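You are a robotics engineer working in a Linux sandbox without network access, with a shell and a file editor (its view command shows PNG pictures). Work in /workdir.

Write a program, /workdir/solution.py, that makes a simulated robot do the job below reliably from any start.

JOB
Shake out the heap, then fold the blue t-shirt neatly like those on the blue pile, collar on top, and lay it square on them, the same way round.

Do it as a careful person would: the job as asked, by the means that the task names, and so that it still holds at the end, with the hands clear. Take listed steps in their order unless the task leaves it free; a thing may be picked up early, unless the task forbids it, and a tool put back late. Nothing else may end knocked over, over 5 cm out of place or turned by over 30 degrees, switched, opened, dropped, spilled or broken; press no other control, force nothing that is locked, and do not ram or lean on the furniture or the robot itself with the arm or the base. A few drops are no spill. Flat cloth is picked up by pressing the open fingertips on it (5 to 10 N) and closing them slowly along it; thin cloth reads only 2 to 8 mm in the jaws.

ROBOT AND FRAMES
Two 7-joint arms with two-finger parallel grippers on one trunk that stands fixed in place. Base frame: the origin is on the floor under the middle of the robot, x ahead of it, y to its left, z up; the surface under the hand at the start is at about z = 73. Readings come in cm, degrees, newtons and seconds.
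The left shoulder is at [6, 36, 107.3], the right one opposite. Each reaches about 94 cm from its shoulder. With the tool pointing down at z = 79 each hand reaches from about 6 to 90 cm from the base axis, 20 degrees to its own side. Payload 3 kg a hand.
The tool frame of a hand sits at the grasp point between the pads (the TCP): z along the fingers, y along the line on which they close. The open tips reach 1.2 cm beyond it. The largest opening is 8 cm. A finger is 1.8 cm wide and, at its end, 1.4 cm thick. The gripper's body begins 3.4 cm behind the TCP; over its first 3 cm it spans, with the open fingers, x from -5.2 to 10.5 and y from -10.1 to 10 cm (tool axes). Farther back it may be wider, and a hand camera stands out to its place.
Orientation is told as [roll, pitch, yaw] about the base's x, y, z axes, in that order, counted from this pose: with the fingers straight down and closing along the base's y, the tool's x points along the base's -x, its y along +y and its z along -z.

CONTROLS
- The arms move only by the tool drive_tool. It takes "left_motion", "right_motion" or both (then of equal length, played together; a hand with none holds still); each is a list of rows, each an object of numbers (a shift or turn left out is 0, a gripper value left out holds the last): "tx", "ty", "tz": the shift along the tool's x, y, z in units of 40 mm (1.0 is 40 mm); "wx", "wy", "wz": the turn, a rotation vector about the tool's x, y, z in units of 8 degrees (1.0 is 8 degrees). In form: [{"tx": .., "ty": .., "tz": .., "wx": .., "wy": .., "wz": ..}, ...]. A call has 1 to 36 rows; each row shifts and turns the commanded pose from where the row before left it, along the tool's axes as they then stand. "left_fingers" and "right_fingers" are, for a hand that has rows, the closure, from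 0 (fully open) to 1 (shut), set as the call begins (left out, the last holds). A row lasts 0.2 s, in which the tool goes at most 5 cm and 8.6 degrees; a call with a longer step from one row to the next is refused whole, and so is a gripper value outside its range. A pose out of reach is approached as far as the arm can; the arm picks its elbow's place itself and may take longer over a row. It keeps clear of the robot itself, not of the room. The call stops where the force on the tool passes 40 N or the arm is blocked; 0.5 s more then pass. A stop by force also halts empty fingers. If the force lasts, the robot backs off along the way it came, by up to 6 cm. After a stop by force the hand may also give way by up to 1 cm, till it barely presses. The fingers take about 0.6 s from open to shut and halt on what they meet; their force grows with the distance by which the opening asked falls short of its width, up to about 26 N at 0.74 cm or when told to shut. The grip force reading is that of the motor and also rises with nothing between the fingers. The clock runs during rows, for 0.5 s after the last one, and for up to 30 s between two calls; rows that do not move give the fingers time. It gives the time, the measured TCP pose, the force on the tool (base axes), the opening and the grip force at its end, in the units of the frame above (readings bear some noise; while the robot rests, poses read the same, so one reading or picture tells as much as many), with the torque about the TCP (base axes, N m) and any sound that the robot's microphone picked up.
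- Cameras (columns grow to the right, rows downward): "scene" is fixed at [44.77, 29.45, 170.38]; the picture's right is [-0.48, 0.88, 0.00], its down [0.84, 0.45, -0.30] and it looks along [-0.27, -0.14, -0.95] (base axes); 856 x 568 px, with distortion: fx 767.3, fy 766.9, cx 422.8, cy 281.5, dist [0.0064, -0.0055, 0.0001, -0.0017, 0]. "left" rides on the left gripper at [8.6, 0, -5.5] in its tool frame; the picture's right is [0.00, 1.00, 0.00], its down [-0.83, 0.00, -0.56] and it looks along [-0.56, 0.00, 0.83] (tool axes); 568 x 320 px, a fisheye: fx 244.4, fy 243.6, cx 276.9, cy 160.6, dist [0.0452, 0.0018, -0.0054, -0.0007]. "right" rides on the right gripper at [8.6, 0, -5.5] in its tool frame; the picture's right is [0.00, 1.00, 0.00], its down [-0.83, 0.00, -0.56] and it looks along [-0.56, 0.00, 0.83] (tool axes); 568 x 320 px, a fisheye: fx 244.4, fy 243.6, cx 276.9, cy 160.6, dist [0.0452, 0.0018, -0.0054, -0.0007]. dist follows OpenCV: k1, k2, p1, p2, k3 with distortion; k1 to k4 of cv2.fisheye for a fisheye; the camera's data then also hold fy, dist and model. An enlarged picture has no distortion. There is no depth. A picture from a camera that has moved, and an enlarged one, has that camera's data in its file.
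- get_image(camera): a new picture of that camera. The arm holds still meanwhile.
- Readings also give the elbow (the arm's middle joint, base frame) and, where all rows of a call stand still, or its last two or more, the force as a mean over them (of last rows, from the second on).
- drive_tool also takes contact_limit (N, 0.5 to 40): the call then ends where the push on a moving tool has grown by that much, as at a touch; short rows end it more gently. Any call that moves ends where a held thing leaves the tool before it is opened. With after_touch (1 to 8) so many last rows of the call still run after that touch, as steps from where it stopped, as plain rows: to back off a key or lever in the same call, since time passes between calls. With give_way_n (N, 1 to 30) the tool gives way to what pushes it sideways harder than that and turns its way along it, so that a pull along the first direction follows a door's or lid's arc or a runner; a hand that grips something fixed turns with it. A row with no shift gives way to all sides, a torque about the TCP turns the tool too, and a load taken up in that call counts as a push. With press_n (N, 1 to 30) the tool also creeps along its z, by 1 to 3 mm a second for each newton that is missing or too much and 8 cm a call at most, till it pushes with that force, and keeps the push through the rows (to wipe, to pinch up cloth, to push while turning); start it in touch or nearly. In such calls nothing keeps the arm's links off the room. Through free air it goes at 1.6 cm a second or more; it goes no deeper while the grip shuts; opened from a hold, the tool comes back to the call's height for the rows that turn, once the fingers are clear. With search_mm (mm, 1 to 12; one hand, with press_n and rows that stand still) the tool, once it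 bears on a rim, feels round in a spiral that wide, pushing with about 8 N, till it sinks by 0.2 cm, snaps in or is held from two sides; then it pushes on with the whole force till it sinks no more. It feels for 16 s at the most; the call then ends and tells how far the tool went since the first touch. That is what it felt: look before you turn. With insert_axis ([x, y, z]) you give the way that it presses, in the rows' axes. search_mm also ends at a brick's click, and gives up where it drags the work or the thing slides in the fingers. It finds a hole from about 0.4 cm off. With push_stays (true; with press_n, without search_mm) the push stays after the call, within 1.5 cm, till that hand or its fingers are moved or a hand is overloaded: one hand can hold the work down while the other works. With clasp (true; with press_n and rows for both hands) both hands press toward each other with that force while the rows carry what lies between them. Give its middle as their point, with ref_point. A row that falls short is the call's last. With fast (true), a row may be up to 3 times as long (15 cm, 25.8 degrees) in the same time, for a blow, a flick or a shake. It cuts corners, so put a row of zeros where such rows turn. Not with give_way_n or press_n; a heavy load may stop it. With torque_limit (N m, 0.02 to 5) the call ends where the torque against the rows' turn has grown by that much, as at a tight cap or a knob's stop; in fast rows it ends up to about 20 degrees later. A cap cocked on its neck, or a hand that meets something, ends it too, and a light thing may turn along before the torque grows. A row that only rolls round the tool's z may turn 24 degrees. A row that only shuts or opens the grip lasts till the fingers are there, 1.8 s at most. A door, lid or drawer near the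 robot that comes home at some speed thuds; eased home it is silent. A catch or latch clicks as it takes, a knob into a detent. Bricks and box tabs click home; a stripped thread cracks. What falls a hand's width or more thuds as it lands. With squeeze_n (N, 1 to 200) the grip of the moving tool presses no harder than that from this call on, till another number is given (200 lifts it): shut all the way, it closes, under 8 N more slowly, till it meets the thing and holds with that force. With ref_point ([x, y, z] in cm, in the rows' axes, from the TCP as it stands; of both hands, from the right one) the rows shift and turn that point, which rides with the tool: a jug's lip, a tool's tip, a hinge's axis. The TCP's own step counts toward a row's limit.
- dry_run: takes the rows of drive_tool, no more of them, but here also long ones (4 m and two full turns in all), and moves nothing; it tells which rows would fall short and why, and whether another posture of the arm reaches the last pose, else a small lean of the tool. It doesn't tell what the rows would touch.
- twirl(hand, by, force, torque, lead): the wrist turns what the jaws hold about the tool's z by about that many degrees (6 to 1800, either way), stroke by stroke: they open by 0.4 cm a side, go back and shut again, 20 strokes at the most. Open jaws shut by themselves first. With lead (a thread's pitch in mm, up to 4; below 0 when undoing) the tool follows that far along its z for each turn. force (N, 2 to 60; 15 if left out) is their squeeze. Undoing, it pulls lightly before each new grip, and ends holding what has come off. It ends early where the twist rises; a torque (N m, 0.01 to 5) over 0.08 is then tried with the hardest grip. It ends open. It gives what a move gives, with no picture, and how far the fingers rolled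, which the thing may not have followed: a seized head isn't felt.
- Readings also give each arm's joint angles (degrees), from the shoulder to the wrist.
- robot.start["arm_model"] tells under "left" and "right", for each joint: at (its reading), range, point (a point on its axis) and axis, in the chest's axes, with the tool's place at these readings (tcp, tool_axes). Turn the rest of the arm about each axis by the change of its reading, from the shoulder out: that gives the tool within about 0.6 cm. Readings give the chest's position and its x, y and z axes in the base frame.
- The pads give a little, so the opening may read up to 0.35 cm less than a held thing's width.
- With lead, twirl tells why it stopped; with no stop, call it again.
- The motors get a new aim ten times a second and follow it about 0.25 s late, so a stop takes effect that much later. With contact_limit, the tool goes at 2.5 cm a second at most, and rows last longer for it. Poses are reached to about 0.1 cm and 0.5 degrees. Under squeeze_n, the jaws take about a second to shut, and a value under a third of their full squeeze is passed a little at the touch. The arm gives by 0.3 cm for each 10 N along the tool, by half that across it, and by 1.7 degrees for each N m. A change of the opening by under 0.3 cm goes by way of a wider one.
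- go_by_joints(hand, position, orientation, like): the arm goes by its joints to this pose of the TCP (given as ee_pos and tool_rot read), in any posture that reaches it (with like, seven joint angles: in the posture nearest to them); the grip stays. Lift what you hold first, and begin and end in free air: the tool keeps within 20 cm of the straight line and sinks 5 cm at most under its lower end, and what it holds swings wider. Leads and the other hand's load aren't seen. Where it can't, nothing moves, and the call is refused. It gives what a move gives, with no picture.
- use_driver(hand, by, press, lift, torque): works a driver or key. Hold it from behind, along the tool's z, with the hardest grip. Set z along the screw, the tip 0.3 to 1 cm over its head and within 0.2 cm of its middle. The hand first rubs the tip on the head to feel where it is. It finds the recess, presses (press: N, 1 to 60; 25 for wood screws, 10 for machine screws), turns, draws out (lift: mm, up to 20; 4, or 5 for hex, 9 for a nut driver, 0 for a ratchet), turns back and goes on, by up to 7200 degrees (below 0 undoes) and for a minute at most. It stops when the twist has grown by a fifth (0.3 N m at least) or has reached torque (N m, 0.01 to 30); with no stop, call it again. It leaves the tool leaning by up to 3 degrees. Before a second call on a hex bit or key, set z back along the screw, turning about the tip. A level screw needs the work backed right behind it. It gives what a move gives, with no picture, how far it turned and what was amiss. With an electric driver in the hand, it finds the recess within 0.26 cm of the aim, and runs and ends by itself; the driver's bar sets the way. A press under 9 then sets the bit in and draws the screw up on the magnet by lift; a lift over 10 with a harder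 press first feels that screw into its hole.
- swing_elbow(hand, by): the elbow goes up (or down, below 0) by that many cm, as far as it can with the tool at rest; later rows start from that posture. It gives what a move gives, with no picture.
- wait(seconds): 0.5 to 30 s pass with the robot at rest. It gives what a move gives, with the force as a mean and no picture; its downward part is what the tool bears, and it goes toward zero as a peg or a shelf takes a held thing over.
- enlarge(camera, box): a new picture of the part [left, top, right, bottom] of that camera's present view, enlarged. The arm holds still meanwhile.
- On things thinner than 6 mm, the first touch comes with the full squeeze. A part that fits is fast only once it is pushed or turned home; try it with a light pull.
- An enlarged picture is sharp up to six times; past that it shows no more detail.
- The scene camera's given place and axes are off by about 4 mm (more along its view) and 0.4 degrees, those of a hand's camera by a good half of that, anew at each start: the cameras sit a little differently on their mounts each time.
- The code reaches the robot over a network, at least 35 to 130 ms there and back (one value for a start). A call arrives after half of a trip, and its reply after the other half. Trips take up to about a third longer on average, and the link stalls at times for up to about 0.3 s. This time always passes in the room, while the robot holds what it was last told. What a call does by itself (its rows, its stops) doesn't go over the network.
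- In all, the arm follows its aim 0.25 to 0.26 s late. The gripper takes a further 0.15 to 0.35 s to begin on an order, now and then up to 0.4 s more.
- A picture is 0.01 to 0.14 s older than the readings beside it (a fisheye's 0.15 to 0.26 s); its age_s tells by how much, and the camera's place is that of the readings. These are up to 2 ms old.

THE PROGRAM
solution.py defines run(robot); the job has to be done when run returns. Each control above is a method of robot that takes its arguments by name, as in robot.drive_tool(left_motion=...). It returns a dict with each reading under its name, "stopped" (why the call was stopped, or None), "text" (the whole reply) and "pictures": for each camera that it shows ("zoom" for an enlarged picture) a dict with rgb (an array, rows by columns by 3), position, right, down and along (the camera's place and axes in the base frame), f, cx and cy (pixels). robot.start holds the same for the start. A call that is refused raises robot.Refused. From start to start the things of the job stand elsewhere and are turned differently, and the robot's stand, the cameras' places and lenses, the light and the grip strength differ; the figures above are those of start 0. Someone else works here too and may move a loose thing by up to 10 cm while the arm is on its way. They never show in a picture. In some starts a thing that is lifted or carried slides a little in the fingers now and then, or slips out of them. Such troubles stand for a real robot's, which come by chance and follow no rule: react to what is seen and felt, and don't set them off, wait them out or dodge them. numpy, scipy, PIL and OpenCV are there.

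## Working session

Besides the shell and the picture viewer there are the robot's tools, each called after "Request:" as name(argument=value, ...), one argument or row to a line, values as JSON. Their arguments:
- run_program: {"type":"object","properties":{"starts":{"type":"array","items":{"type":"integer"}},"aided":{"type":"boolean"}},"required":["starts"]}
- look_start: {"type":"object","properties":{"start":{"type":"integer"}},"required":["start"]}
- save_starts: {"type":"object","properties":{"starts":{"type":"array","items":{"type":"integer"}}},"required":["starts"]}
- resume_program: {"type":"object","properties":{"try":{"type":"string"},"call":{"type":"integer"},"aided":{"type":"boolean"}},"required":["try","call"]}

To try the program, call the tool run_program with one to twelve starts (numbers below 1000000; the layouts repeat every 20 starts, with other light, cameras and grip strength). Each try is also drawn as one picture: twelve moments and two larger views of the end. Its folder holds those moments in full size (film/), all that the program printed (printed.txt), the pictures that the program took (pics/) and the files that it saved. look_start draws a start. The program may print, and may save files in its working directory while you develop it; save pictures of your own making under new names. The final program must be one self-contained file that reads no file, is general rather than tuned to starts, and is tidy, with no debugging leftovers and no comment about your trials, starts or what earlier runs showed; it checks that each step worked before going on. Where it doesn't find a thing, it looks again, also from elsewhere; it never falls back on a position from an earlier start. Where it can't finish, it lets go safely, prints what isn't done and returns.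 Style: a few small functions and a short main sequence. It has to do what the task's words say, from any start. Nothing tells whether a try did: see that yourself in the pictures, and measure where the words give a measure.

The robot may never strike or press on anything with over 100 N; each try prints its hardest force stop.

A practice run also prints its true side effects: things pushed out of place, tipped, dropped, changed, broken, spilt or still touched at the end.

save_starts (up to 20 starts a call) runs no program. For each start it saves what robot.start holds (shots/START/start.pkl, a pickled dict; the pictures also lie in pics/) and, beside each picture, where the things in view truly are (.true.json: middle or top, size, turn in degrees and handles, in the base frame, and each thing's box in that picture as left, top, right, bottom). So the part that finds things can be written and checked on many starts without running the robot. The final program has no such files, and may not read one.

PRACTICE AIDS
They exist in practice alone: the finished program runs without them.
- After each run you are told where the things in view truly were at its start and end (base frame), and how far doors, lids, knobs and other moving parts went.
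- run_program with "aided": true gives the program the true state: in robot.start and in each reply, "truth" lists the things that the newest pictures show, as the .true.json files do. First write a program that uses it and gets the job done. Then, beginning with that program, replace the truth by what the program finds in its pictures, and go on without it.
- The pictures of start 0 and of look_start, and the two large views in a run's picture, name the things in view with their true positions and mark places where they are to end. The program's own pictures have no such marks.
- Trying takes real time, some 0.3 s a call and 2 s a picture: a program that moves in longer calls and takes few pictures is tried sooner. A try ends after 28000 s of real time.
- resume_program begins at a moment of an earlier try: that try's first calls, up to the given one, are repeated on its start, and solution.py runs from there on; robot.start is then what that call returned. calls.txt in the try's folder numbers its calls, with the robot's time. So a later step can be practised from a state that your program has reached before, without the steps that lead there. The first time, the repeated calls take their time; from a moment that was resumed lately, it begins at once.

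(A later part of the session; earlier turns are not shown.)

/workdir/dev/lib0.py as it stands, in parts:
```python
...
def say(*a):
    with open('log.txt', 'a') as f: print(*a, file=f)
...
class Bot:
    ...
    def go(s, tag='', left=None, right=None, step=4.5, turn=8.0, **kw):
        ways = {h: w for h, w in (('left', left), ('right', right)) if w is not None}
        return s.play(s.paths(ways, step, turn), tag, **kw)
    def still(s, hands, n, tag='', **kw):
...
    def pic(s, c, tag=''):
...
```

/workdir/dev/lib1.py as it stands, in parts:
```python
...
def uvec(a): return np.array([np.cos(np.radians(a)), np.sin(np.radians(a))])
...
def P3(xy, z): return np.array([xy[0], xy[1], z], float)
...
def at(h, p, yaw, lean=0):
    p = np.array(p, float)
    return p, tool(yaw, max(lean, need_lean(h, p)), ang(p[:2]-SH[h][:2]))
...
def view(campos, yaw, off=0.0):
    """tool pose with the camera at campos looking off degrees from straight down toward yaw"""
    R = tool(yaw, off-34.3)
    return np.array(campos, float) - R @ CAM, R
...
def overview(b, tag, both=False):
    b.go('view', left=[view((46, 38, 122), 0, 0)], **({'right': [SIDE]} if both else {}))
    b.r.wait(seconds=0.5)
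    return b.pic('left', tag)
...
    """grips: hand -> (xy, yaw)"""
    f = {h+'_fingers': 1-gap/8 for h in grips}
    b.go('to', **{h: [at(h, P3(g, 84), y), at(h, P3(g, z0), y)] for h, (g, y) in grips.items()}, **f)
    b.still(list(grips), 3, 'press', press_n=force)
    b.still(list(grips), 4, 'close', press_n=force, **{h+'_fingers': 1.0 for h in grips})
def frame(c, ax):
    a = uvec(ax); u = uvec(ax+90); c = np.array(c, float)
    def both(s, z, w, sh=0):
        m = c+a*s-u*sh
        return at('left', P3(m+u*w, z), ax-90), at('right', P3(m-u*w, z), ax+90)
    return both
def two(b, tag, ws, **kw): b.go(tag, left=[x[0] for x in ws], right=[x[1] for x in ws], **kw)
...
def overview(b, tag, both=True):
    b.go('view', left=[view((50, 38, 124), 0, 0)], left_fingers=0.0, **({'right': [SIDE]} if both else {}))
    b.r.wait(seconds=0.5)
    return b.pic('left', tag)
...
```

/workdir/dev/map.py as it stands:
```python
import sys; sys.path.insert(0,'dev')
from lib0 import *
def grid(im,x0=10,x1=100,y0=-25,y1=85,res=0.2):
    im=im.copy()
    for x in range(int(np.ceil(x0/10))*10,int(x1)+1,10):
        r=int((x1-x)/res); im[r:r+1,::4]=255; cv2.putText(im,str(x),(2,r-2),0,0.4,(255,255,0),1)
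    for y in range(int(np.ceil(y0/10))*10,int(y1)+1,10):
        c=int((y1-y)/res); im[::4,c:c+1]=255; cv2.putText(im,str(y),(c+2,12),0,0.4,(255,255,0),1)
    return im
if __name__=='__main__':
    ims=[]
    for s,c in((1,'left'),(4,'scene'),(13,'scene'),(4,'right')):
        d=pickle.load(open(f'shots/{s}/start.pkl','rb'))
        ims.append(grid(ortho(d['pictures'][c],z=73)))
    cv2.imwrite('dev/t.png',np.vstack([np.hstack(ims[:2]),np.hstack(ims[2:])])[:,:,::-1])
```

View /workdir/dev/t.png

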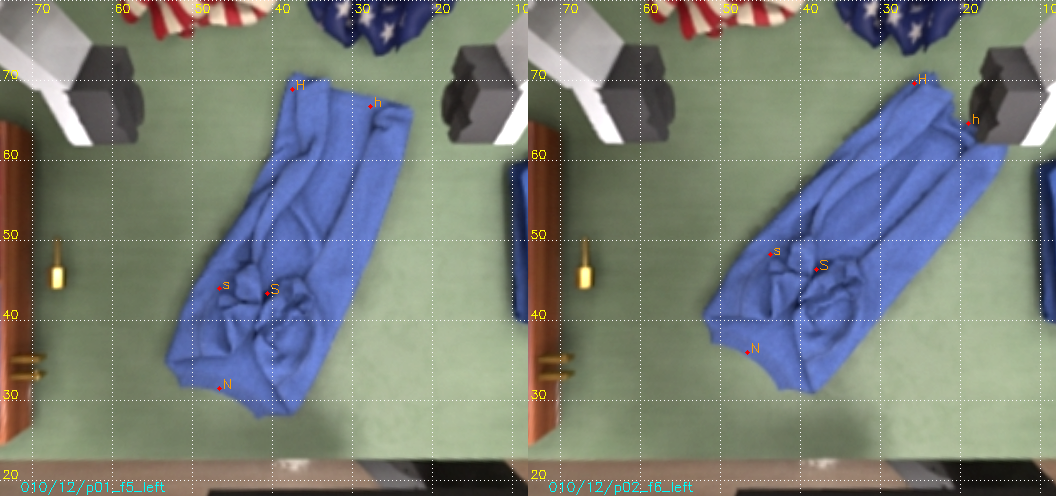

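```bash
cd /workdir; ls; ls dev runs; cat dev/lib0.py
```

```text
dev
pics
runs
shots
solution.py
start0
dev:
e1.py
e2.py
e3.py
e4.py
e5.py
e6.py
e7.py
e8.py
e9.py
lib0.py
lib1.py
map.py
orth.py
ov.py
ov0.png
ov1.png
ov2.png
ov3.png
ov4.png
sheet.py
t.png

runs:
002_start0
003_start0
003_start12
003_start5
004_start0
005_start0
005_start1
005_start12
005_start4
005_start5
005_start7
006_start12
007_start12
008_start12
009_start12
010_start12
import time, pickle, re
def say(*a):
    with open('log.txt', 'a') as f: print(*a, file=f)
import numpy as np, cv2
from scipy.spatial.transform import Rotation as Rot, Slerp

R0 = np.diag([-1.0, 1.0, -1.0])
def rpy(r=0, p=0, y=0):
    return Rot.from_euler('xyz', [r, p, y], degrees=True).as_matrix() @ R0

def project(cam, P):
    d = np.asarray(P, float) - cam['position']
    x, y, z = d @ cam['right'], d @ cam['down'], d @ cam['along']
    k = cam.get('dist')
    if cam.get('model') == 'fisheye':
        r = np.hypot(x, y) + 1e-9
        t = np.arctan2(r, z)
        s = t * (1 + k[0]*t**2 + k[1]*t**4 + k[2]*t**6 + k[3]*t**8) / r
        u, v = x*s, y*s
        bad = t > 1.12
    else:
        bad = z < 1
        z = np.maximum(z, 1)
        u, v = x/z, y/z
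        if k is not None:
            r2 = np.minimum(u*u + v*v, 1.5)
            s = 1 + k[0]*r2 + k[1]*r2**2 + k[4]*r2**3
            u, v = u*s + 2*k[2]*u*v + k[3]*(r2+2*u*u), v*s + k[2]*(r2+2*v*v) + 2*k[3]*u*v
    uv = np.stack([cam['f']*u + cam['cx'], cam.get('fy', cam['f'])*v + cam['cy']], -1)
    uv[bad] = -1e4
    return uv

def ortho(cam, z=73.3, x0=10, x1=100, y0=-25, y1=85, res=0.2):
    # picture: up = +x, left = +y
    X, Y = np.meshgrid(np.arange(x1, x0, -res), np.arange(y1, y0, -res), indexing='ij')
    uv = project(cam, np.stack([X, Y, np.full_like(X, z)], -1)).astype(np.float32)
    return cv2.remap(cam['rgb'], uv[..., 0], uv[..., 1], cv2.INTER_LINEAR)

class Bot:
    def __init__(s, robot):
        s.r = robot; s.last = robot.start; s.n = 0; s.t0 = time.time()
    def pose(s, h):
        return np.array(s.last[h+'_ee_pos'], float), rpy(*s.last[h+'_tool_rot'])
    def log(s, tag):
        l = s.last
        notes = [x for x in l['text'].split('\n') if not re.match(r'(clock|left_|right_|chest|left joints|right joints|stops so|hardest)', x)]
        say(f"[{tag}] {time.time()-s.t0:.0f}r {l['clock']}s", *[f"|{h[0]} {np.round(l[h+'_ee_pos'],1).tolist()} {np.round(l[h+'_tool_rot']).astype(int).tolist()} F{l[h+'_ft_force']} w{l[h+'_width']}".replace(', ', ',') for h in s.used], *notes)
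    def rows(s, h, path):
        p, R = s.pose(h); out = []
        for q, Q in path:
            t = R.T @ (q - p) / 4; w = Rot.from_matrix(R.T @ Q).as_rotvec(degrees=True) / 8
            out.append(dict(zip(('tx','ty','tz','wx','wy','wz'), map(float, np.r_[t, w]))))
            p, R = q, Q
        return out
    def play(s, paths, tag='', **kw):
        n = len(next(iter(paths.values())))
        for i in range(0, n, 36):
            s.last = s.r.drive_tool(**{h+'_motion': s.rows(h, p[i:i+36]) for h, p in paths.items()}, **kw)
            s.used = list(paths); s.log(tag)
            if s.last.get('stopped'): break
        return s.last
    def paths(s, ways, step=4.5, turn=8.0):
        """ways: hand -> list of (pos, R or None)"""
        cur = {h: s.pose(h) for h in ways}; out = {h: [] for h in ways}
        for k in range(len(next(iter(ways.values())))):
            seg = {}
            for h in ways:
                q, Q = ways[h][k]
                q = cur[h][0] if q is None else np.array(q, float); Q = cur[h][1] if Q is None else Q
                seg[h] = (q, Q, Rot.from_matrix(Q @ cur[h][1].T).as_rotvec())
            st = step[k] if isinstance(step, (list, tuple)) else step
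            n = max(1, *[int(np.ceil(max(np.linalg.norm(q-cur[h][0])/st, np.degrees(np.linalg.norm(w))/turn))) for h, (q, Q, w) in seg.items()])
            for h, (q, Q, w) in seg.items():
                out[h] += [(cur[h][0] + (q-cur[h][0])*i/n, Rot.from_rotvec(w*i/n).as_matrix() @ cur[h][1]) for i in range(1, n+1)]
                cur[h] = (q, Q)
        return out
    def go(s, tag='', left=None, right=None, step=4.5, turn=8.0, **kw):
        ways = {h: w for h, w in (('left', left), ('right', right)) if w is not None}
        return s.play(s.paths(ways, step, turn), tag, **kw)
    def still(s, hands, n, tag='', **kw):
        s.last = s.r.drive_tool(**{h+'_motion': [{}]*n if False else [{'tz':0.0}]*n for h in hands}, **kw); s.used = hands; s.log(tag); return s.last
    def pic(s, c, tag=''):
        r = s.r.get_image(camera=c); cam = r['pictures'][c]
        s.n += 1
        pickle.dump((cam, r.get('truth'), {k: v for k, v in s.last.items() if k not in ('pictures',)}), open(f'p{s.n:02d}_{tag}_{c}.pkl', 'wb'))
        tr = r.get('truth')
        if tr:
            for t in (tr if isinstance(tr, list) else tr.get('things', [])):
                if t['name'] == 'blue t-shirt': say('   truth', s.n, c, t['own_corners'], t['neck'], t['lies_open'])
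        return cam
```

```bash
cd /workdir; cat dev/lib1.py; cat dev/e9.py; cat dev/e4.py
```

```text
SH = {'left': np.array([6., 36., 107.3]), 'right': np.array([6., -36., 107.3])}
TZ = 73.0
X0, X1, Y0, Y1, RES = 10, 100, -25, 85, 0.2
def px2xy(rc):
    rc = np.asarray(rc, float); return np.stack([X1 - rc[..., 0]*RES, Y1 - rc[..., 1]*RES], -1)
def uvec(a): return np.array([np.cos(np.radians(a)), np.sin(np.radians(a))])
def ang(v): return float(np.degrees(np.arctan2(v[1], v[0])))
def P3(xy, z): return np.array([xy[0], xy[1], z], float)
def tool(yaw, lean=0.0, toward=None):
    a = uvec(yaw if toward is None else toward)
    return Rot.from_rotvec(np.radians(lean)*np.array([a[1], -a[0], 0])).as_matrix() @ rpy(0, 0, yaw)
def need_lean(h, p, lim=69.5):
    r = np.linalg.norm(p[:2]-SH[h][:2])
    for t in range(0, 91, 2):
        s, c = np.sin(np.radians(t)), np.cos(np.radians(t))
        if np.hypot(r-20.7*s-8.8*c, p[2]+20.7*c-8.8*s-107.3) < lim: return t
    return 90
def at(h, p, yaw, lean=0):
    p = np.array(p, float)
    return p, tool(yaw, max(lean, need_lean(h, p)), ang(p[:2]-SH[h][:2]))
CAM = np.array([8.6, 0, -5.5])
def view(campos, yaw, off=0.0):
    """tool pose with the camera at campos looking off degrees from straight down toward yaw"""
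    R = tool(yaw, off-34.3)
    return np.array(campos, float) - R @ CAM, R
def blue(rgb):
    f = np.log(cv2.GaussianBlur(rgb, (0, 0), 0.7).astype(np.float32)+6)
    return (f[..., 2]-f[..., 1] > 0.17) & (f[..., 2]-f[..., 0] > 0.3)
def cloth(rgb):
    f = np.log(cv2.GaussianBlur(rgb, (0, 0), 0.7).astype(np.float32)+6)
    return blue(rgb) | (f[..., 0]-f[..., 1] > 0.6) & (f[..., 2] > f[..., 1]-0.05)
def blob(cam, near, z=73.6, ymin=15):
    m = cloth(ortho(cam, z)).astype(np.uint8)
    xy = px2xy(np.moveaxis(np.indices(m.shape), 0, -1))
    m[(xy[..., 1] < ymin) | (xy[..., 1] > 70) | (xy[..., 0] > 75)] = 0
    m = cv2.morphologyEx(cv2.morphologyEx(m, cv2.MORPH_CLOSE, np.ones((7, 7))), cv2.MORPH_OPEN, np.ones((3, 3)))
    n, lab, st, _ = cv2.connectedComponentsWithStats(m)
    c = [i for i in range(1, n) if st[i, 4] > 500]
    i = min(c, key=lambda i: np.linalg.norm(xy[lab == i]-near, axis=1).min() - st[i,4]/2000)
    return xy[lab == i]
def hang_len(cam, p):
    a = np.cross(p-cam['position'], [0, 0, 1]); a /= np.linalg.norm(a)
    D, S = np.meshgrid(np.arange(0, p[2]-TZ+4, 0.25), np.arange(-18, 18, 0.25), indexing='ij')
    uv = project(cam, p + S[..., None]*a - D[..., None]*np.array([0, 0, 1.])).astype(np.float32)
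    im = cv2.remap(cam['rgb'], uv[..., 0], uv[..., 1], cv2.INTER_LINEAR)
    m = cv2.morphologyEx(cloth(im).astype(np.uint8), cv2.MORPH_CLOSE, np.ones((7, 7)))
    n, lab, st, _ = cv2.connectedComponentsWithStats(m)
    i = 1+np.argmax([(lab[:120] == k).sum() for k in range(1, n)])
    return D[lab == i].max()
def shake(b, hands, amp=14, n=2):
    paths = {}
    for h in hands:
        p, R = b.pose(h)
        paths[h] = [(p+np.array([0, 0, dz]), R) for dz in [-amp, -amp, 0, 0]*n]
    b.play(paths, 'shake', fast=True)
def pinch(b, hands):
    b.still(hands, 3, 'press', press_n=7)
    b.still(hands, 4, 'close', press_n=7, **{h+'_fingers': 1.0 for h in hands})

def tip_of(pts, a, inset=2.0):
    s = pts @ a; tip = pts[s < s.min()+0.5].mean(0)
    tip = pts[np.argmin(np.linalg.norm(pts-tip, axis=1))]
    near = pts[np.linalg.norm(pts-tip, axis=1) < 6]; d = near.mean(0)-tip; d /= np.linalg.norm(d)
    return tip+inset*d, ang(d)
def wrap(a, mid=0.0, period=360.0): return (a-mid+period/2) % period - period/2 + mid
def truth(b):
    r = b.r.get_image(camera='left')
    t = [t for t in r['truth'] if t['name'] == 'blue t-shirt'][0]
    return np.array(t['own_corners']+[t['neck']])
SIDE = view((38, -16, 101), 75, 72)
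def overview(b, tag, both=False):
    b.go('view', left=[view((46, 38, 122), 0, 0)], **({'right': [SIDE]} if both else {}))
    b.r.wait(seconds=0.5)
    return b.pic('left', tag)
def take(b, grips, gap=4.5, force=3.5, z0=75.2, squeeze=None):
    """grips: hand -> (xy, yaw)"""
    f = {h+'_fingers': 1-gap/8 for h in grips}
    b.go('to', **{h: [at(h, P3(g, 84), y), at(h, P3(g, z0), y)] for h, (g, y) in grips.items()}, **f)
    b.still(list(grips), 3, 'press', press_n=force)
    b.still(list(grips), 4, 'close', press_n=force, **{h+'_fingers': 1.0 for h in grips})
def frame(c, ax):
    a = uvec(ax); u = uvec(ax+90); c = np.array(c, float)
    def both(s, z, w, sh=0):
        m = c+a*s-u*sh
        return at('left', P3(m+u*w, z), ax-90), at('right', P3(m-u*w, z), ax+90)
    return both
def two(b, tag, ws, **kw): b.go(tag, left=[x[0] for x in ws], right=[x[1] for x in ws], **kw)
def unit(v): return v/np.linalg.norm(v)
def overview(b, tag, both=True):
    b.go('view', left=[view((50, 38, 124), 0, 0)], left_fingers=0.0, **({'right': [SIDE]} if both else {}))
    b.r.wait(seconds=0.5)
    return b.pic('left', tag)
def fold1(b, h, g, e, yaw, gap=4.0, zend=75.3, hf=0.42):
    take(b, {h: (g, yaw)}, gap)
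    g = b.pose(h)[0][:2]; D = np.linalg.norm(e-g)
    way = [at(h, P3(g+(e-g)*(1-np.cos(t))/2, 74.6+(zend-74.6)*t/np.pi+hf*D*np.sin(t)), yaw) for t in np.linspace(0, np.pi, 9)[1:]]
    b.go('fold', **{h: way}, step=3)
    b.still([h], 1, 'open', **{h+'_fingers': 0.7})
    b.go('up', **{h: [at(h, P3(e+unit(e-g)*2, zend+0.5), yaw), at(h, P3(e+unit(e-g)*2, 84), yaw)]})
def run(robot):
    b = Bot(robot)
    fold1(b, 'left', np.array([65.5, 44.0]), np.array([63.0, 36.0]), -18, gap=6.5)
    overview(b, 'f5', False)
    take(b, {'left': (np.array([66.5, 30.5]), -108)}, 5)
    b.go('drag', left=[at('left', (66.5, 30.5, 75.5), -108), at('left', (66, 26, 75.5), -112), at('left', (64, 21.5, 75.3), -118)], step=2)
    b.still(['left'], 1, 'open', left_fingers=0.6)
    b.go('up', left=[at('left', (64, 21.5, 85), -118)])
    overview(b, 'f6', False)
def run(robot):
    b = Bot(robot)
    side = view((38, -16, 101), 75, 72)
    b.go('look', left=[view((42, 30, 118), 0, 0)], right=[side])
    pts = blob(b.pic('left', 'heap'), np.array([35, 28]), 75)
    c = pts.mean(0); ok = pts[pts[:, 0] > 36]
    far = ok[np.argmax(np.linalg.norm(ok-c, axis=1))]
    g, yaw = tip_of(pts, (c-far)/np.linalg.norm(c-far))
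    for it in range(3):
        yaw = wrap(yaw, -60, 180)
        b.go('totip', left=[at('left', P3(g, 88), yaw), at('left', P3(g, 75.0), yaw)], right=[side]*2, left_fingers=0.0)
        pinch(b, ['left'])
        b.go('lift', left=[at('left', (47, 28, 105), -70), at('left', (47, 28, 139), -90)])
        shake(b, ['left'])
        L = hang_len(b.pic('right', 'hang'), b.pose('left')[0]); say('hang', L); print('hang', L)
        a = uvec(75); t = np.array([44., 18.])
        done = it > 0 and L > 50 or it == 2
        way = [at('left', P3(t+a*4, TZ+L+1), -100), at('left', P3(t+a*14, TZ+L-7), -105), at('left', P3(t+a*32, TZ+max(L-22, 10)), -105)]
        if done: break
        b.go('lay', left=way+[at('left', P3(t+a*36, TZ+12), -105)], step=4)
        b.go('look', left=[view((48, 36, 115), -60, 0)], left_fingers=0.0)
        pts = blob(b.pic('left', 'line'), t+a*20)
        g, yaw = tip_of(pts, a)
    b.go('lay', left=way, right=[side, view((40, -5, 104), 75, 45), view((42, 12, 108), 75, 15)], step=4)
    g, yaw = tip_of(blob(b.pic('right', 'tip'), t+a*15), a); say('tip', g, yaw)
    yaw = wrap(yaw, 75, 180)
    b.go('totip', right=[at('right', P3(g, 84), yaw), at('right', P3(g, 75.0), yaw)])
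    pinch(b, ['right'])
    m = np.array([60., 36.]); u = uvec(90); z = 120; w = L/2-2
    b.go('spread', left=[(None, None), at('left', P3(m+u*w, z), -90, 0)], right=[at('right', P3(g, 95), 80), at('right', P3(m-u*w, z), 90, 0)])
    shake(b, ['left', 'right'], 10, 1)
    b.pic('left', 'two'); b.pic('right', 'two'); b.pic('scene', 'two')
    def both(x, z, w): return at('left', (x, 41+w, z), -90), at('right', (x, 41-w, z), 90)
    ws = [both(66, 112, w), both(52, 96, w), both(38, 82, min(w, 25)), both(33, 77, min(w, 22))]
    b.go('laytwo', left=[x[0] for x in ws], right=[x[1] for x in ws], step=4)
    b.go('open', left=[at('left', (35, 60, 90), -90), view((50, 42, 122), -90, 0)], right=[at('right', (35, 17, 90), 90), side], left_fingers=0.0, right_fingers=0.0)
    b.pic('left', 'laid'); b.pic('scene', 'laid')
```

```bash
cd /workdir; ls runs/010_start12; cat runs/010_start12/log.txt | cut -c1-260 | head -80; cat dev/orth.py dev/sheet.py
```

```text
calls.txt
film
film.png
log.txt
p01_f5_left.pkl
p02_f6_left.pkl
pics
printed.txt
solution.py
[to] 4r 242.9s |l [65.2,44.5,75.4] [0,0,-18] F[0.2,-0.6,0.8] w6.53
[press] 10r 244.1s |l [65.2,44.6,74.9] [0,0,-18] F[-0.1,0.2,-0.1] w6.53
[close] 46r 250.4s |l [65.2,44.6,74.7] [0,0,-18] F[-1.0,-0.5,2.6] w0.41
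[fold] 59r 252.7s |l [63.0,35.8,75.2] [0,0,-18] F[0.3,-0.3,1.1] w0.41
[open] 66r 253.8s |l [63.0,35.8,75.0] [0,0,-18] F[-0.2,0.0,0.4] w2.37
[up] 73r 255.0s |l [62.6,33.9,83.8] [0,0,-18] F[0.9,0.2,-0.7] w2.37
[view] 74r 257.2s |l [54.0,38.3,115.0] [0,34,0] F[-0.2,0.5,-0.9] w7.97
   truth 1 left [[68.8, 37.5, 74.8], [66.7, 27.7, 73.8], [43.3, 40.6, 74.5], [43.9, 46.6, 75.1]] [31.5, 46.6, 73.2] 0.49
[to] 83r 262.4s |l [66.1,30.6,75.0] [0,0,-108] F[0.3,0.7,0.3] w4.96
[press] 94r 263.6s |l [66.1,30.7,74.5] [0,0,-108] F[-0.3,-0.8,1.1] w4.96
[close] 140r 269.8s |l [66.2,30.7,74.5] [0,0,-108] F[-1.4,0.0,4.4] w0.37
[drag] 155r 271.8s |l [64.0,21.4,75.4] [0,0,-118] F[0.0,0.5,-0.1] w0.37
[open] 164r 273.0s |l [63.9,21.4,75.4] [0,0,-118] F[0.2,0.1,0.8] w3.19
[up] 167r 274.2s |l [64.0,21.6,84.9] [0,0,-118] F[0.4,0.8,0.2] w3.19
[view] 169r 278.0s |l [54.1,38.2,114.6] [0,34,0] F[-0.8,0.0,-0.2] w7.95
   truth 2 left [[69.6, 25.7, 75.1], [64.6, 19.0, 74.8], [46.3, 38.0, 74.6], [48.2, 43.7, 75.2]] [35.9, 46.6, 73.2] 0.49
import sys; sys.path.insert(0,'dev')
from lib0 import *
from map import grid
# orth.py cols res files
cols,res=int(sys.argv[1]),float(sys.argv[2]); ims=[]
B=dict(x0=18,x1=80,y0=8,y1=74,res=res)
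for f in sys.argv[3:]:
    c,t,l=pickle.load(open(f,'rb'))
    im=ortho(c,z=73.4,**B); im=np.clip(im*(125/np.median(im[...,1][im[...,1]>0]+1.)),0,255).astype(np.uint8); im=grid(im,**B)
    for th in t or []:
        if th['name']=='blue t-shirt':
            for k,p in zip('HhSsN',th['own_corners']+[th['neck']]):
                q=(int((74-p[1])/res),int((80-p[0])/res)); cv2.circle(im,q,2,(255,0,0),-1); cv2.putText(im,k,(q[0]+3,q[1]),0,0.45,(255,160,0),1)
    cv2.putText(im,f.split('runs/')[-1].replace('_start','/').replace('.pkl',''),(20,im.shape[0]-5),0,0.45,(0,255,255),1); ims.append(im)
while len(ims)%cols: ims.append(np.zeros_like(ims[0]))
cv2.imwrite('dev/t.png',np.vstack([np.hstack(ims[i:i+cols]) for i in range(0,len(ims),cols)])[:,:,::-1])
import sys,glob,pickle,numpy as np,cv2,os
# sheet.py out cols width files...
out,cols,w=sys.argv[1],int(sys.argv[2]),int(sys.argv[3])
ims=[]
for f in sys.argv[4:]:
    im=pickle.load(open(f,'rb'))[0]['rgb'][:,:,::-1] if f.endswith('pkl') else cv2.imread(f)
    h=int(w*im.shape[0]/im.shape[1]); im=cv2.resize(im,(w,h),interpolation=cv2.INTER_AREA)
    cv2.putText(im,f.split('start')[-1].replace('.pkl','').replace('.png',''),(3,14),0,0.45,(0,255,255),1); ims.append(im)
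H=max(i.shape[0] for i in ims)
ims=[np.pad(i,((0,H-i.shape[0]),(0,0),(0,0))) for i in ims]
while len(ims)%cols: ims.append(np.zeros_like(ims[0]))
cv2.imwrite(out,np.vstack([np.hstack(ims[i:i+cols]) for i in range(0,len(ims),cols)]))
```

```bash
cd /workdir; python dev/orth.py 2 0.12 runs/010_start12/p01_f5_left.pkl runs/010_start12/p02_f6_left.pkl; cat runs/010_start12/printed.txt | tail -20; cat runs/010_start12/calls.txt | cut -c1-200 | tail -50; cat shots/0/pics/*scene*.true.json | head -120
```

```text
92 184.7 s drive_tool
93 186.9 s drive_tool
94 188.4 s drive_tool
95 190.2 s drive_tool
96 192.4 s drive_tool
97 193.9 s drive_tool
98 195.6 s drive_tool
99 196.8 s drive_tool
100 197.8 s drive_tool
101 199.5 s drive_tool
102 203.1 s drive_tool
103 204.1 s drive_tool
104 205.8 s drive_tool
105 208.0 s drive_tool
106 209.2 s drive_tool
107 210.8 s drive_tool
108 212.1 s drive_tool
109 214.5 s drive_tool
110 216.7 s drive_tool
111 217.8 s drive_tool
112 219.0 s drive_tool
113 221.2 s drive_tool
114 221.3 s get_image
115 221.4 s get_image
116 225.4 s drive_tool
117 226.6 s drive_tool
118 228.7 s drive_tool
119 230.9 s drive_tool
120 232.3 s drive_tool
121 236.4 s drive_tool
122 240.3 s drive_tool
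123 240.3 s get_image
124 242.9 s drive_tool
125 244.1 s drive_tool
126 250.4 s drive_tool
127 252.7 s drive_tool
128 253.8 s drive_tool
129 255.0 s drive_tool
130 257.2 s drive_tool
131 258.3 s wait
132 258.4 s get_image
133 262.4 s drive_tool
134 263.6 s drive_tool
135 269.8 s drive_tool
136 271.8 s drive_tool
137 273.0 s drive_tool
138 274.2 s drive_tool
139 278.0 s drive_tool
140 279.1 s wait
141 279.1 s get_image
{"time_s": 0.0, "things": [{"name": "blue t-shirt", "centre": [35.0, 26.0, 76.5], "corners": [[24.6, 29.1, 73.2], [35.0, 17.0, 73.7], [45.4, 26.4, 73.7], [34.7, 37.1, 74.3]], "top_z": 84.1, "own_corners": [[34.3, 21.8, 73.1], [32.3, 26.9, 73.2], [34.3, 37.0, 73.2], [40.7, 22.2, 73.1]], "lies_open": 0.18, "neck": [34.8, 28.0, 79.5], "box": [356, 367, 526, 522]}, {"name": "folded blue t-shirt", "centre": [45.0, -0.4, 76.1], "size": [18.9, 22.9, 2.1], "yaw": -70.0, "tilt": 0, "foot_top_z": [75.1, 77.2], "box": [113, 323, 286, 510]}, {"name": "folded blue t-shirt", "centre": [45.8, 0.6, 74.0], "size": [18.9, 22.9, 2.1], "yaw": -73.0, "tilt": 0, "foot_top_z": [72.8, 75.2], "box": [164, 344, 295, 516]}, {"name": "brass hasp pin", "centre": [48.1, 67.0, 73.9], "size": [2.0, 1.7, 6.2], "yaw": -90.0, "tilt": 90, "foot_top_z": [73.0, 74.7]}, {"name": "cedar flag case", "centre": [46.0, 81.8, 75.5], "size": [29.4, 37.0, 5.0], "yaw": -90.0, "tilt": 0, "foot_top_z": [73.0, 78.0]}, {"name": "blue star banner", "centre": [82.9, 24.8, 75.1], "corners": [[74.0, 24.7, 73.9], [92.1, 14.3, 73.7], [93.8, 19.5, 73.9], [80.5, 35.9, 73.1]], "top_z": 79.4, "own_corners": [[81.7, 33.5, 73.1], [74.0, 24.7, 73.9], [91.1, 19.5, 73.1], [81.6, 32.8, 74.2]], "lies_open": 0.25}]}
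```

View /workdir/dev/t.png

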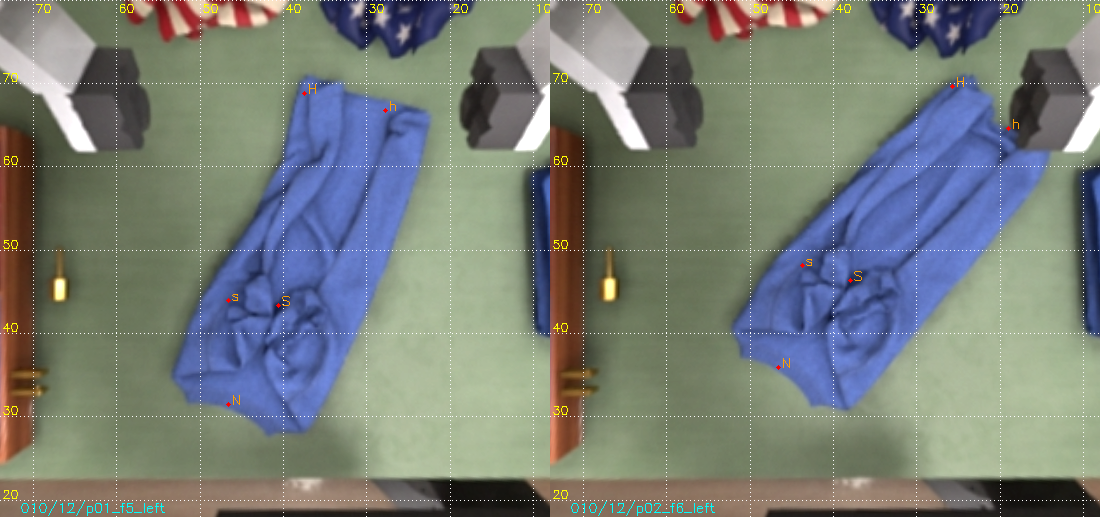

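View /workdir/start0/pics/000_scene.png

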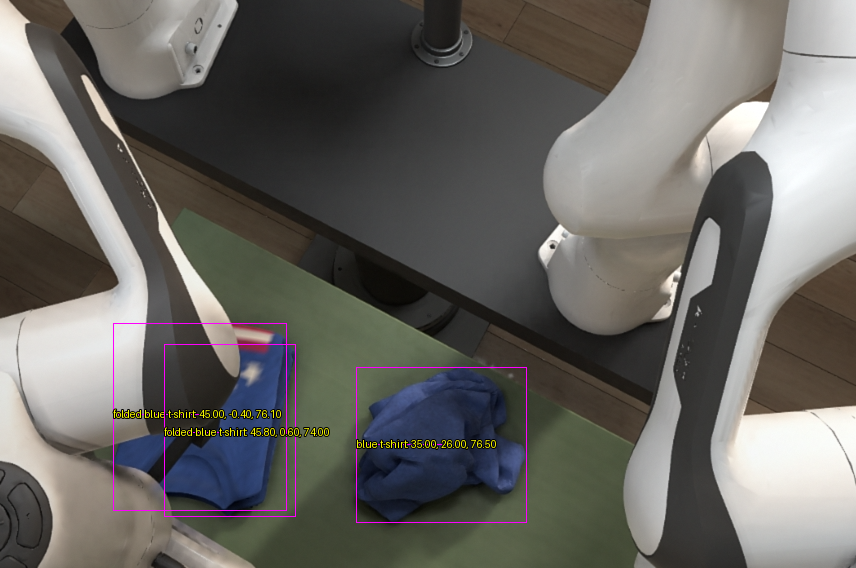

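```bash
cd /workdir; python - <<'E'
import json,glob
for f in glob.glob('shots/12/pics/*scene*.true.json'):
    for t in json.load(open(f))['things']:
        if 'folded' in t['name']: print(t)
E
cat > dev/e10.py <<'E'
def pile(b):
    r = b.r.get_image(camera='right')
    t = max([t for t in r['truth'] if t['name'].startswith('folded')], key=lambda t: t['centre'][2]); say(t)
    return np.array(t['centre'][:2]), t['yaw']+90
def finish(b, c, d):
    b.go('away', left=[at('left', P3(c+uvec(d+90)*12, 100), d-90), view((c[0], c[1]+3, 112), -60, 0)], right=[at('right', P3(c-uvec(d+90)*14, 100), d+90), view((c[0]-8, c[1]-34, 92), 75, 65)])
    b.r.wait(seconds=0.5)
    b.pic('left', 'end'); b.pic('right', 'end')
def run(robot):
    b = Bot(robot)
    c, d = pile(b)
    if robot.start['clock'] < 270:
        ax = -20; N = np.array([31.5, 46.6]); F = frame(N, ax)
        l, r = F(3.3, 80, 7.3)
        take(b, {'left': (l[0][:2], ax-90), 'right': (r[0][:2], ax+90)}, 5)
        two(b, 'lift', [F(6, 86, 7.3), F(13, 98, 7.3), F(22, 110, 7.3), F(24, 120, 7.3)], step=4)
        b.pic('scene', 'hang')
        G = frame(c, d)
        two(b, 'carry', [G(14, 120, 7.3)], step=3)
        b.pic('scene', 'hang'); b.pic('left', 'hang'); b.pic('right', 'hang')
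        two(b, 'lay', [G(12, 116, 7.3), G(4, 112.5, 7.3), G(-6, 104, 7.3), G(-12, 98, 7.3)], step=2.5)
        b.pic('scene', 'half'); b.pic('left', 'half'); b.pic('right', 'half')
        two(b, 'lay', [G(-6, 96, 7.3), G(1, 91.5, 7.3), G(6, 85, 7.3), G(8.4, 80.5, 7.3)], step=2.5)
        b.still(['left', 'right'], 1, 'open', left_fingers=0.6, right_fingers=0.6)
        two(b, 'up', [G(9.5, 81, 7.5), G(9.5, 90, 8)])
    else:
        ax = -38; N = np.array([35.9, 46.6]); F = frame(N, ax)
        l, r = F(37.5, 80, 6.7)
        take(b, {'left': (l[0][:2], ax-90), 'right': (r[0][:2], ax+90)}, 5)
        two(b, 'fold', [F(21+16.5*np.cos(t), 74.8+1.5*t/np.pi+13*np.sin(t), 6.7) for t in np.linspace(0, np.pi, 9)[1:]], step=3)
        b.still(['left', 'right'], 1, 'open', left_fingers=0.6, right_fingers=0.6)
        two(b, 'up', [F(3, 77, 6.7), F(3, 88, 7)])
        overview(b, 'half')
        l, r = F(19.5, 80, 7.3)
        take(b, {'left': (l[0][:2], ax-90), 'right': (r[0][:2], ax+90)}, 5.5, z0=76.5)
        two(b, 'lift', [F(17, 85, 7.3), F(11, 95, 7.3), F(8, 102, 7.3)], step=3)
        G = frame(c, d)
        two(b, 'carry', [G(18, 102, 7.3)], step=3)
        b.pic('scene', 'hang'); b.pic('left', 'hang'); b.pic('right', 'hang')
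        two(b, 'lay', [G(16, 97, 7.3), G(8, 93, 7.3), G(-2, 86, 7.3), G(-10, 79.5, 7.3)], step=2.5)
        b.still(['left', 'right'], 1, 'open', left_fingers=0.6, right_fingers=0.6)
        two(b, 'up', [G(-12, 79.8, 7.5), G(-12, 90, 8)])
    finish(b, c, d)
E
cat dev/lib0.py dev/lib1.py dev/e10.py > solution.py
```

```text
{'name': 'folded blue t-shirt', 'centre': [50.6, 1.2, 76.1], 'size': [18.9, 22.9, 2.1], 'yaw': -88.0, 'tilt': 0, 'foot_top_z': [75.1, 77.2], 'box': [166, 430, 319, 573]}
{'name': 'folded blue t-shirt', 'centre': [51.6, 1.7, 74.0], 'size': [18.9, 22.9, 2.1], 'yaw': -90.0, 'tilt': 0, 'foot_top_z': [72.8, 75.2], 'box': [316, 445, 329, 572]}
```

Request:
resume_program(
  try="010_start12",
  call=132,
  aided=true,
)

```text
start 12: the program ran to its end; ended at 288 s after 21 calls; force stops 0; side effects: none; picture: runs/011_start12/film.png
truly, at the start (base frame, cm): blue t-shirt middle [35.4, 28.7, 76.3], its own corners (two of the hem, then the upper outer ends) [[27.4, 27.8, 73.1], [34.5, 28.9, 73.1], [40.2, 18.8, 73.1], [29.8, 35.9, 73.1]], the middle of its top edge [43.9, 26.3, 73.5], 19% lying open; folded blue t-shirt middle [50.6, 1.2, 76.1], turned -88.0 degrees; folded blue t-shirt middle [51.6, 1.7, 74.0], turned -90.0 degrees; brass hasp pin middle [48.1, 67.0, 73.9], turned -90.0 degrees; blue star banner middle [82.9, 24.8, 75.1], its own corners [[81.7, 33.5, 73.1], [74.0, 24.7, 73.9], [91.1, 19.5, 73.1], [81.6, 32.8, 74.2]], 25% lying open
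truly, at the end (base frame, cm): blue t-shirt middle [49.1, 38.3, 73.9], its own corners (two of the hem, then the upper outer ends) [[68.8, 37.5, 74.8], [66.7, 27.7, 73.8], [43.3, 40.6, 74.5], [43.9, 46.6, 75.1]], the middle of its top edge [31.5, 46.6, 73.2], 49% lying open; folded blue t-shirt middle [50.6, 1.2, 76.1], turned -88.0 degrees; folded blue t-shirt middle [51.6, 1.7, 74.0], turned -90.0 degrees
```

Request:
resume_program(
  try="010_start12",
  call=141,
  aided=true,
)

```text
start 12: the program ran to its end; ended at 330 s after 25 calls; force stops 0; side effects: none; picture: runs/012_start12/film.png
truly, at the start (base frame, cm): blue t-shirt middle [35.4, 28.7, 76.3], its own corners (two of the hem, then the upper outer ends) [[27.4, 27.8, 73.1], [34.5, 28.9, 73.1], [40.2, 18.8, 73.1], [29.8, 35.9, 73.1]], the middle of its top edge [43.9, 26.3, 73.5], 19% lying open; folded blue t-shirt middle [50.6, 1.2, 76.1], turned -88.0 degrees; folded blue t-shirt middle [51.6, 1.7, 74.0], turned -90.0 degrees; brass hasp pin middle [48.1, 67.0, 73.9], turned -90.0 degrees; blue star banner middle [82.9, 24.8, 75.1], its own corners [[81.7, 33.5, 73.1], [74.0, 24.7, 73.9], [91.1, 19.5, 73.1], [81.6, 32.8, 74.2]], 25% lying open
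truly, at the end (base frame, cm): blue t-shirt middle [55.0, 11.2, 77.4], its own corners (two of the hem, then the upper outer ends) [[60.6, 12.5, 80.2], [67.7, 17.7, 75.4], [62.7, 11.4, 76.8], [53.8, 5.9, 77.4]], the middle of its top edge [60.8, 10.2, 75.7], 22% lying open; folded blue t-shirt middle [50.5, 1.2, 76.1], turned -88.0 degrees; folded blue t-shirt middle [51.6, 1.7, 74.0], turned -90.0 degrees
```

```bash
ls -la --time-style=full-iso /workdir/runs/ | tail -4
```

```text
drwxr-xr-x  4 agent agent 4096 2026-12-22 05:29:08.453794824 +0000 009_start12
drwxr-xr-x  4 agent agent 4096 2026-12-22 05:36:15.553812838 +0000 010_start12
drwxr-xr-x  4 agent agent 4096 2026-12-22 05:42:54.429829662 +0000 011_start12
drwxr-xr-x  4 agent agent 4096 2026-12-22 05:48:15.333843197 +0000 012_start12
```

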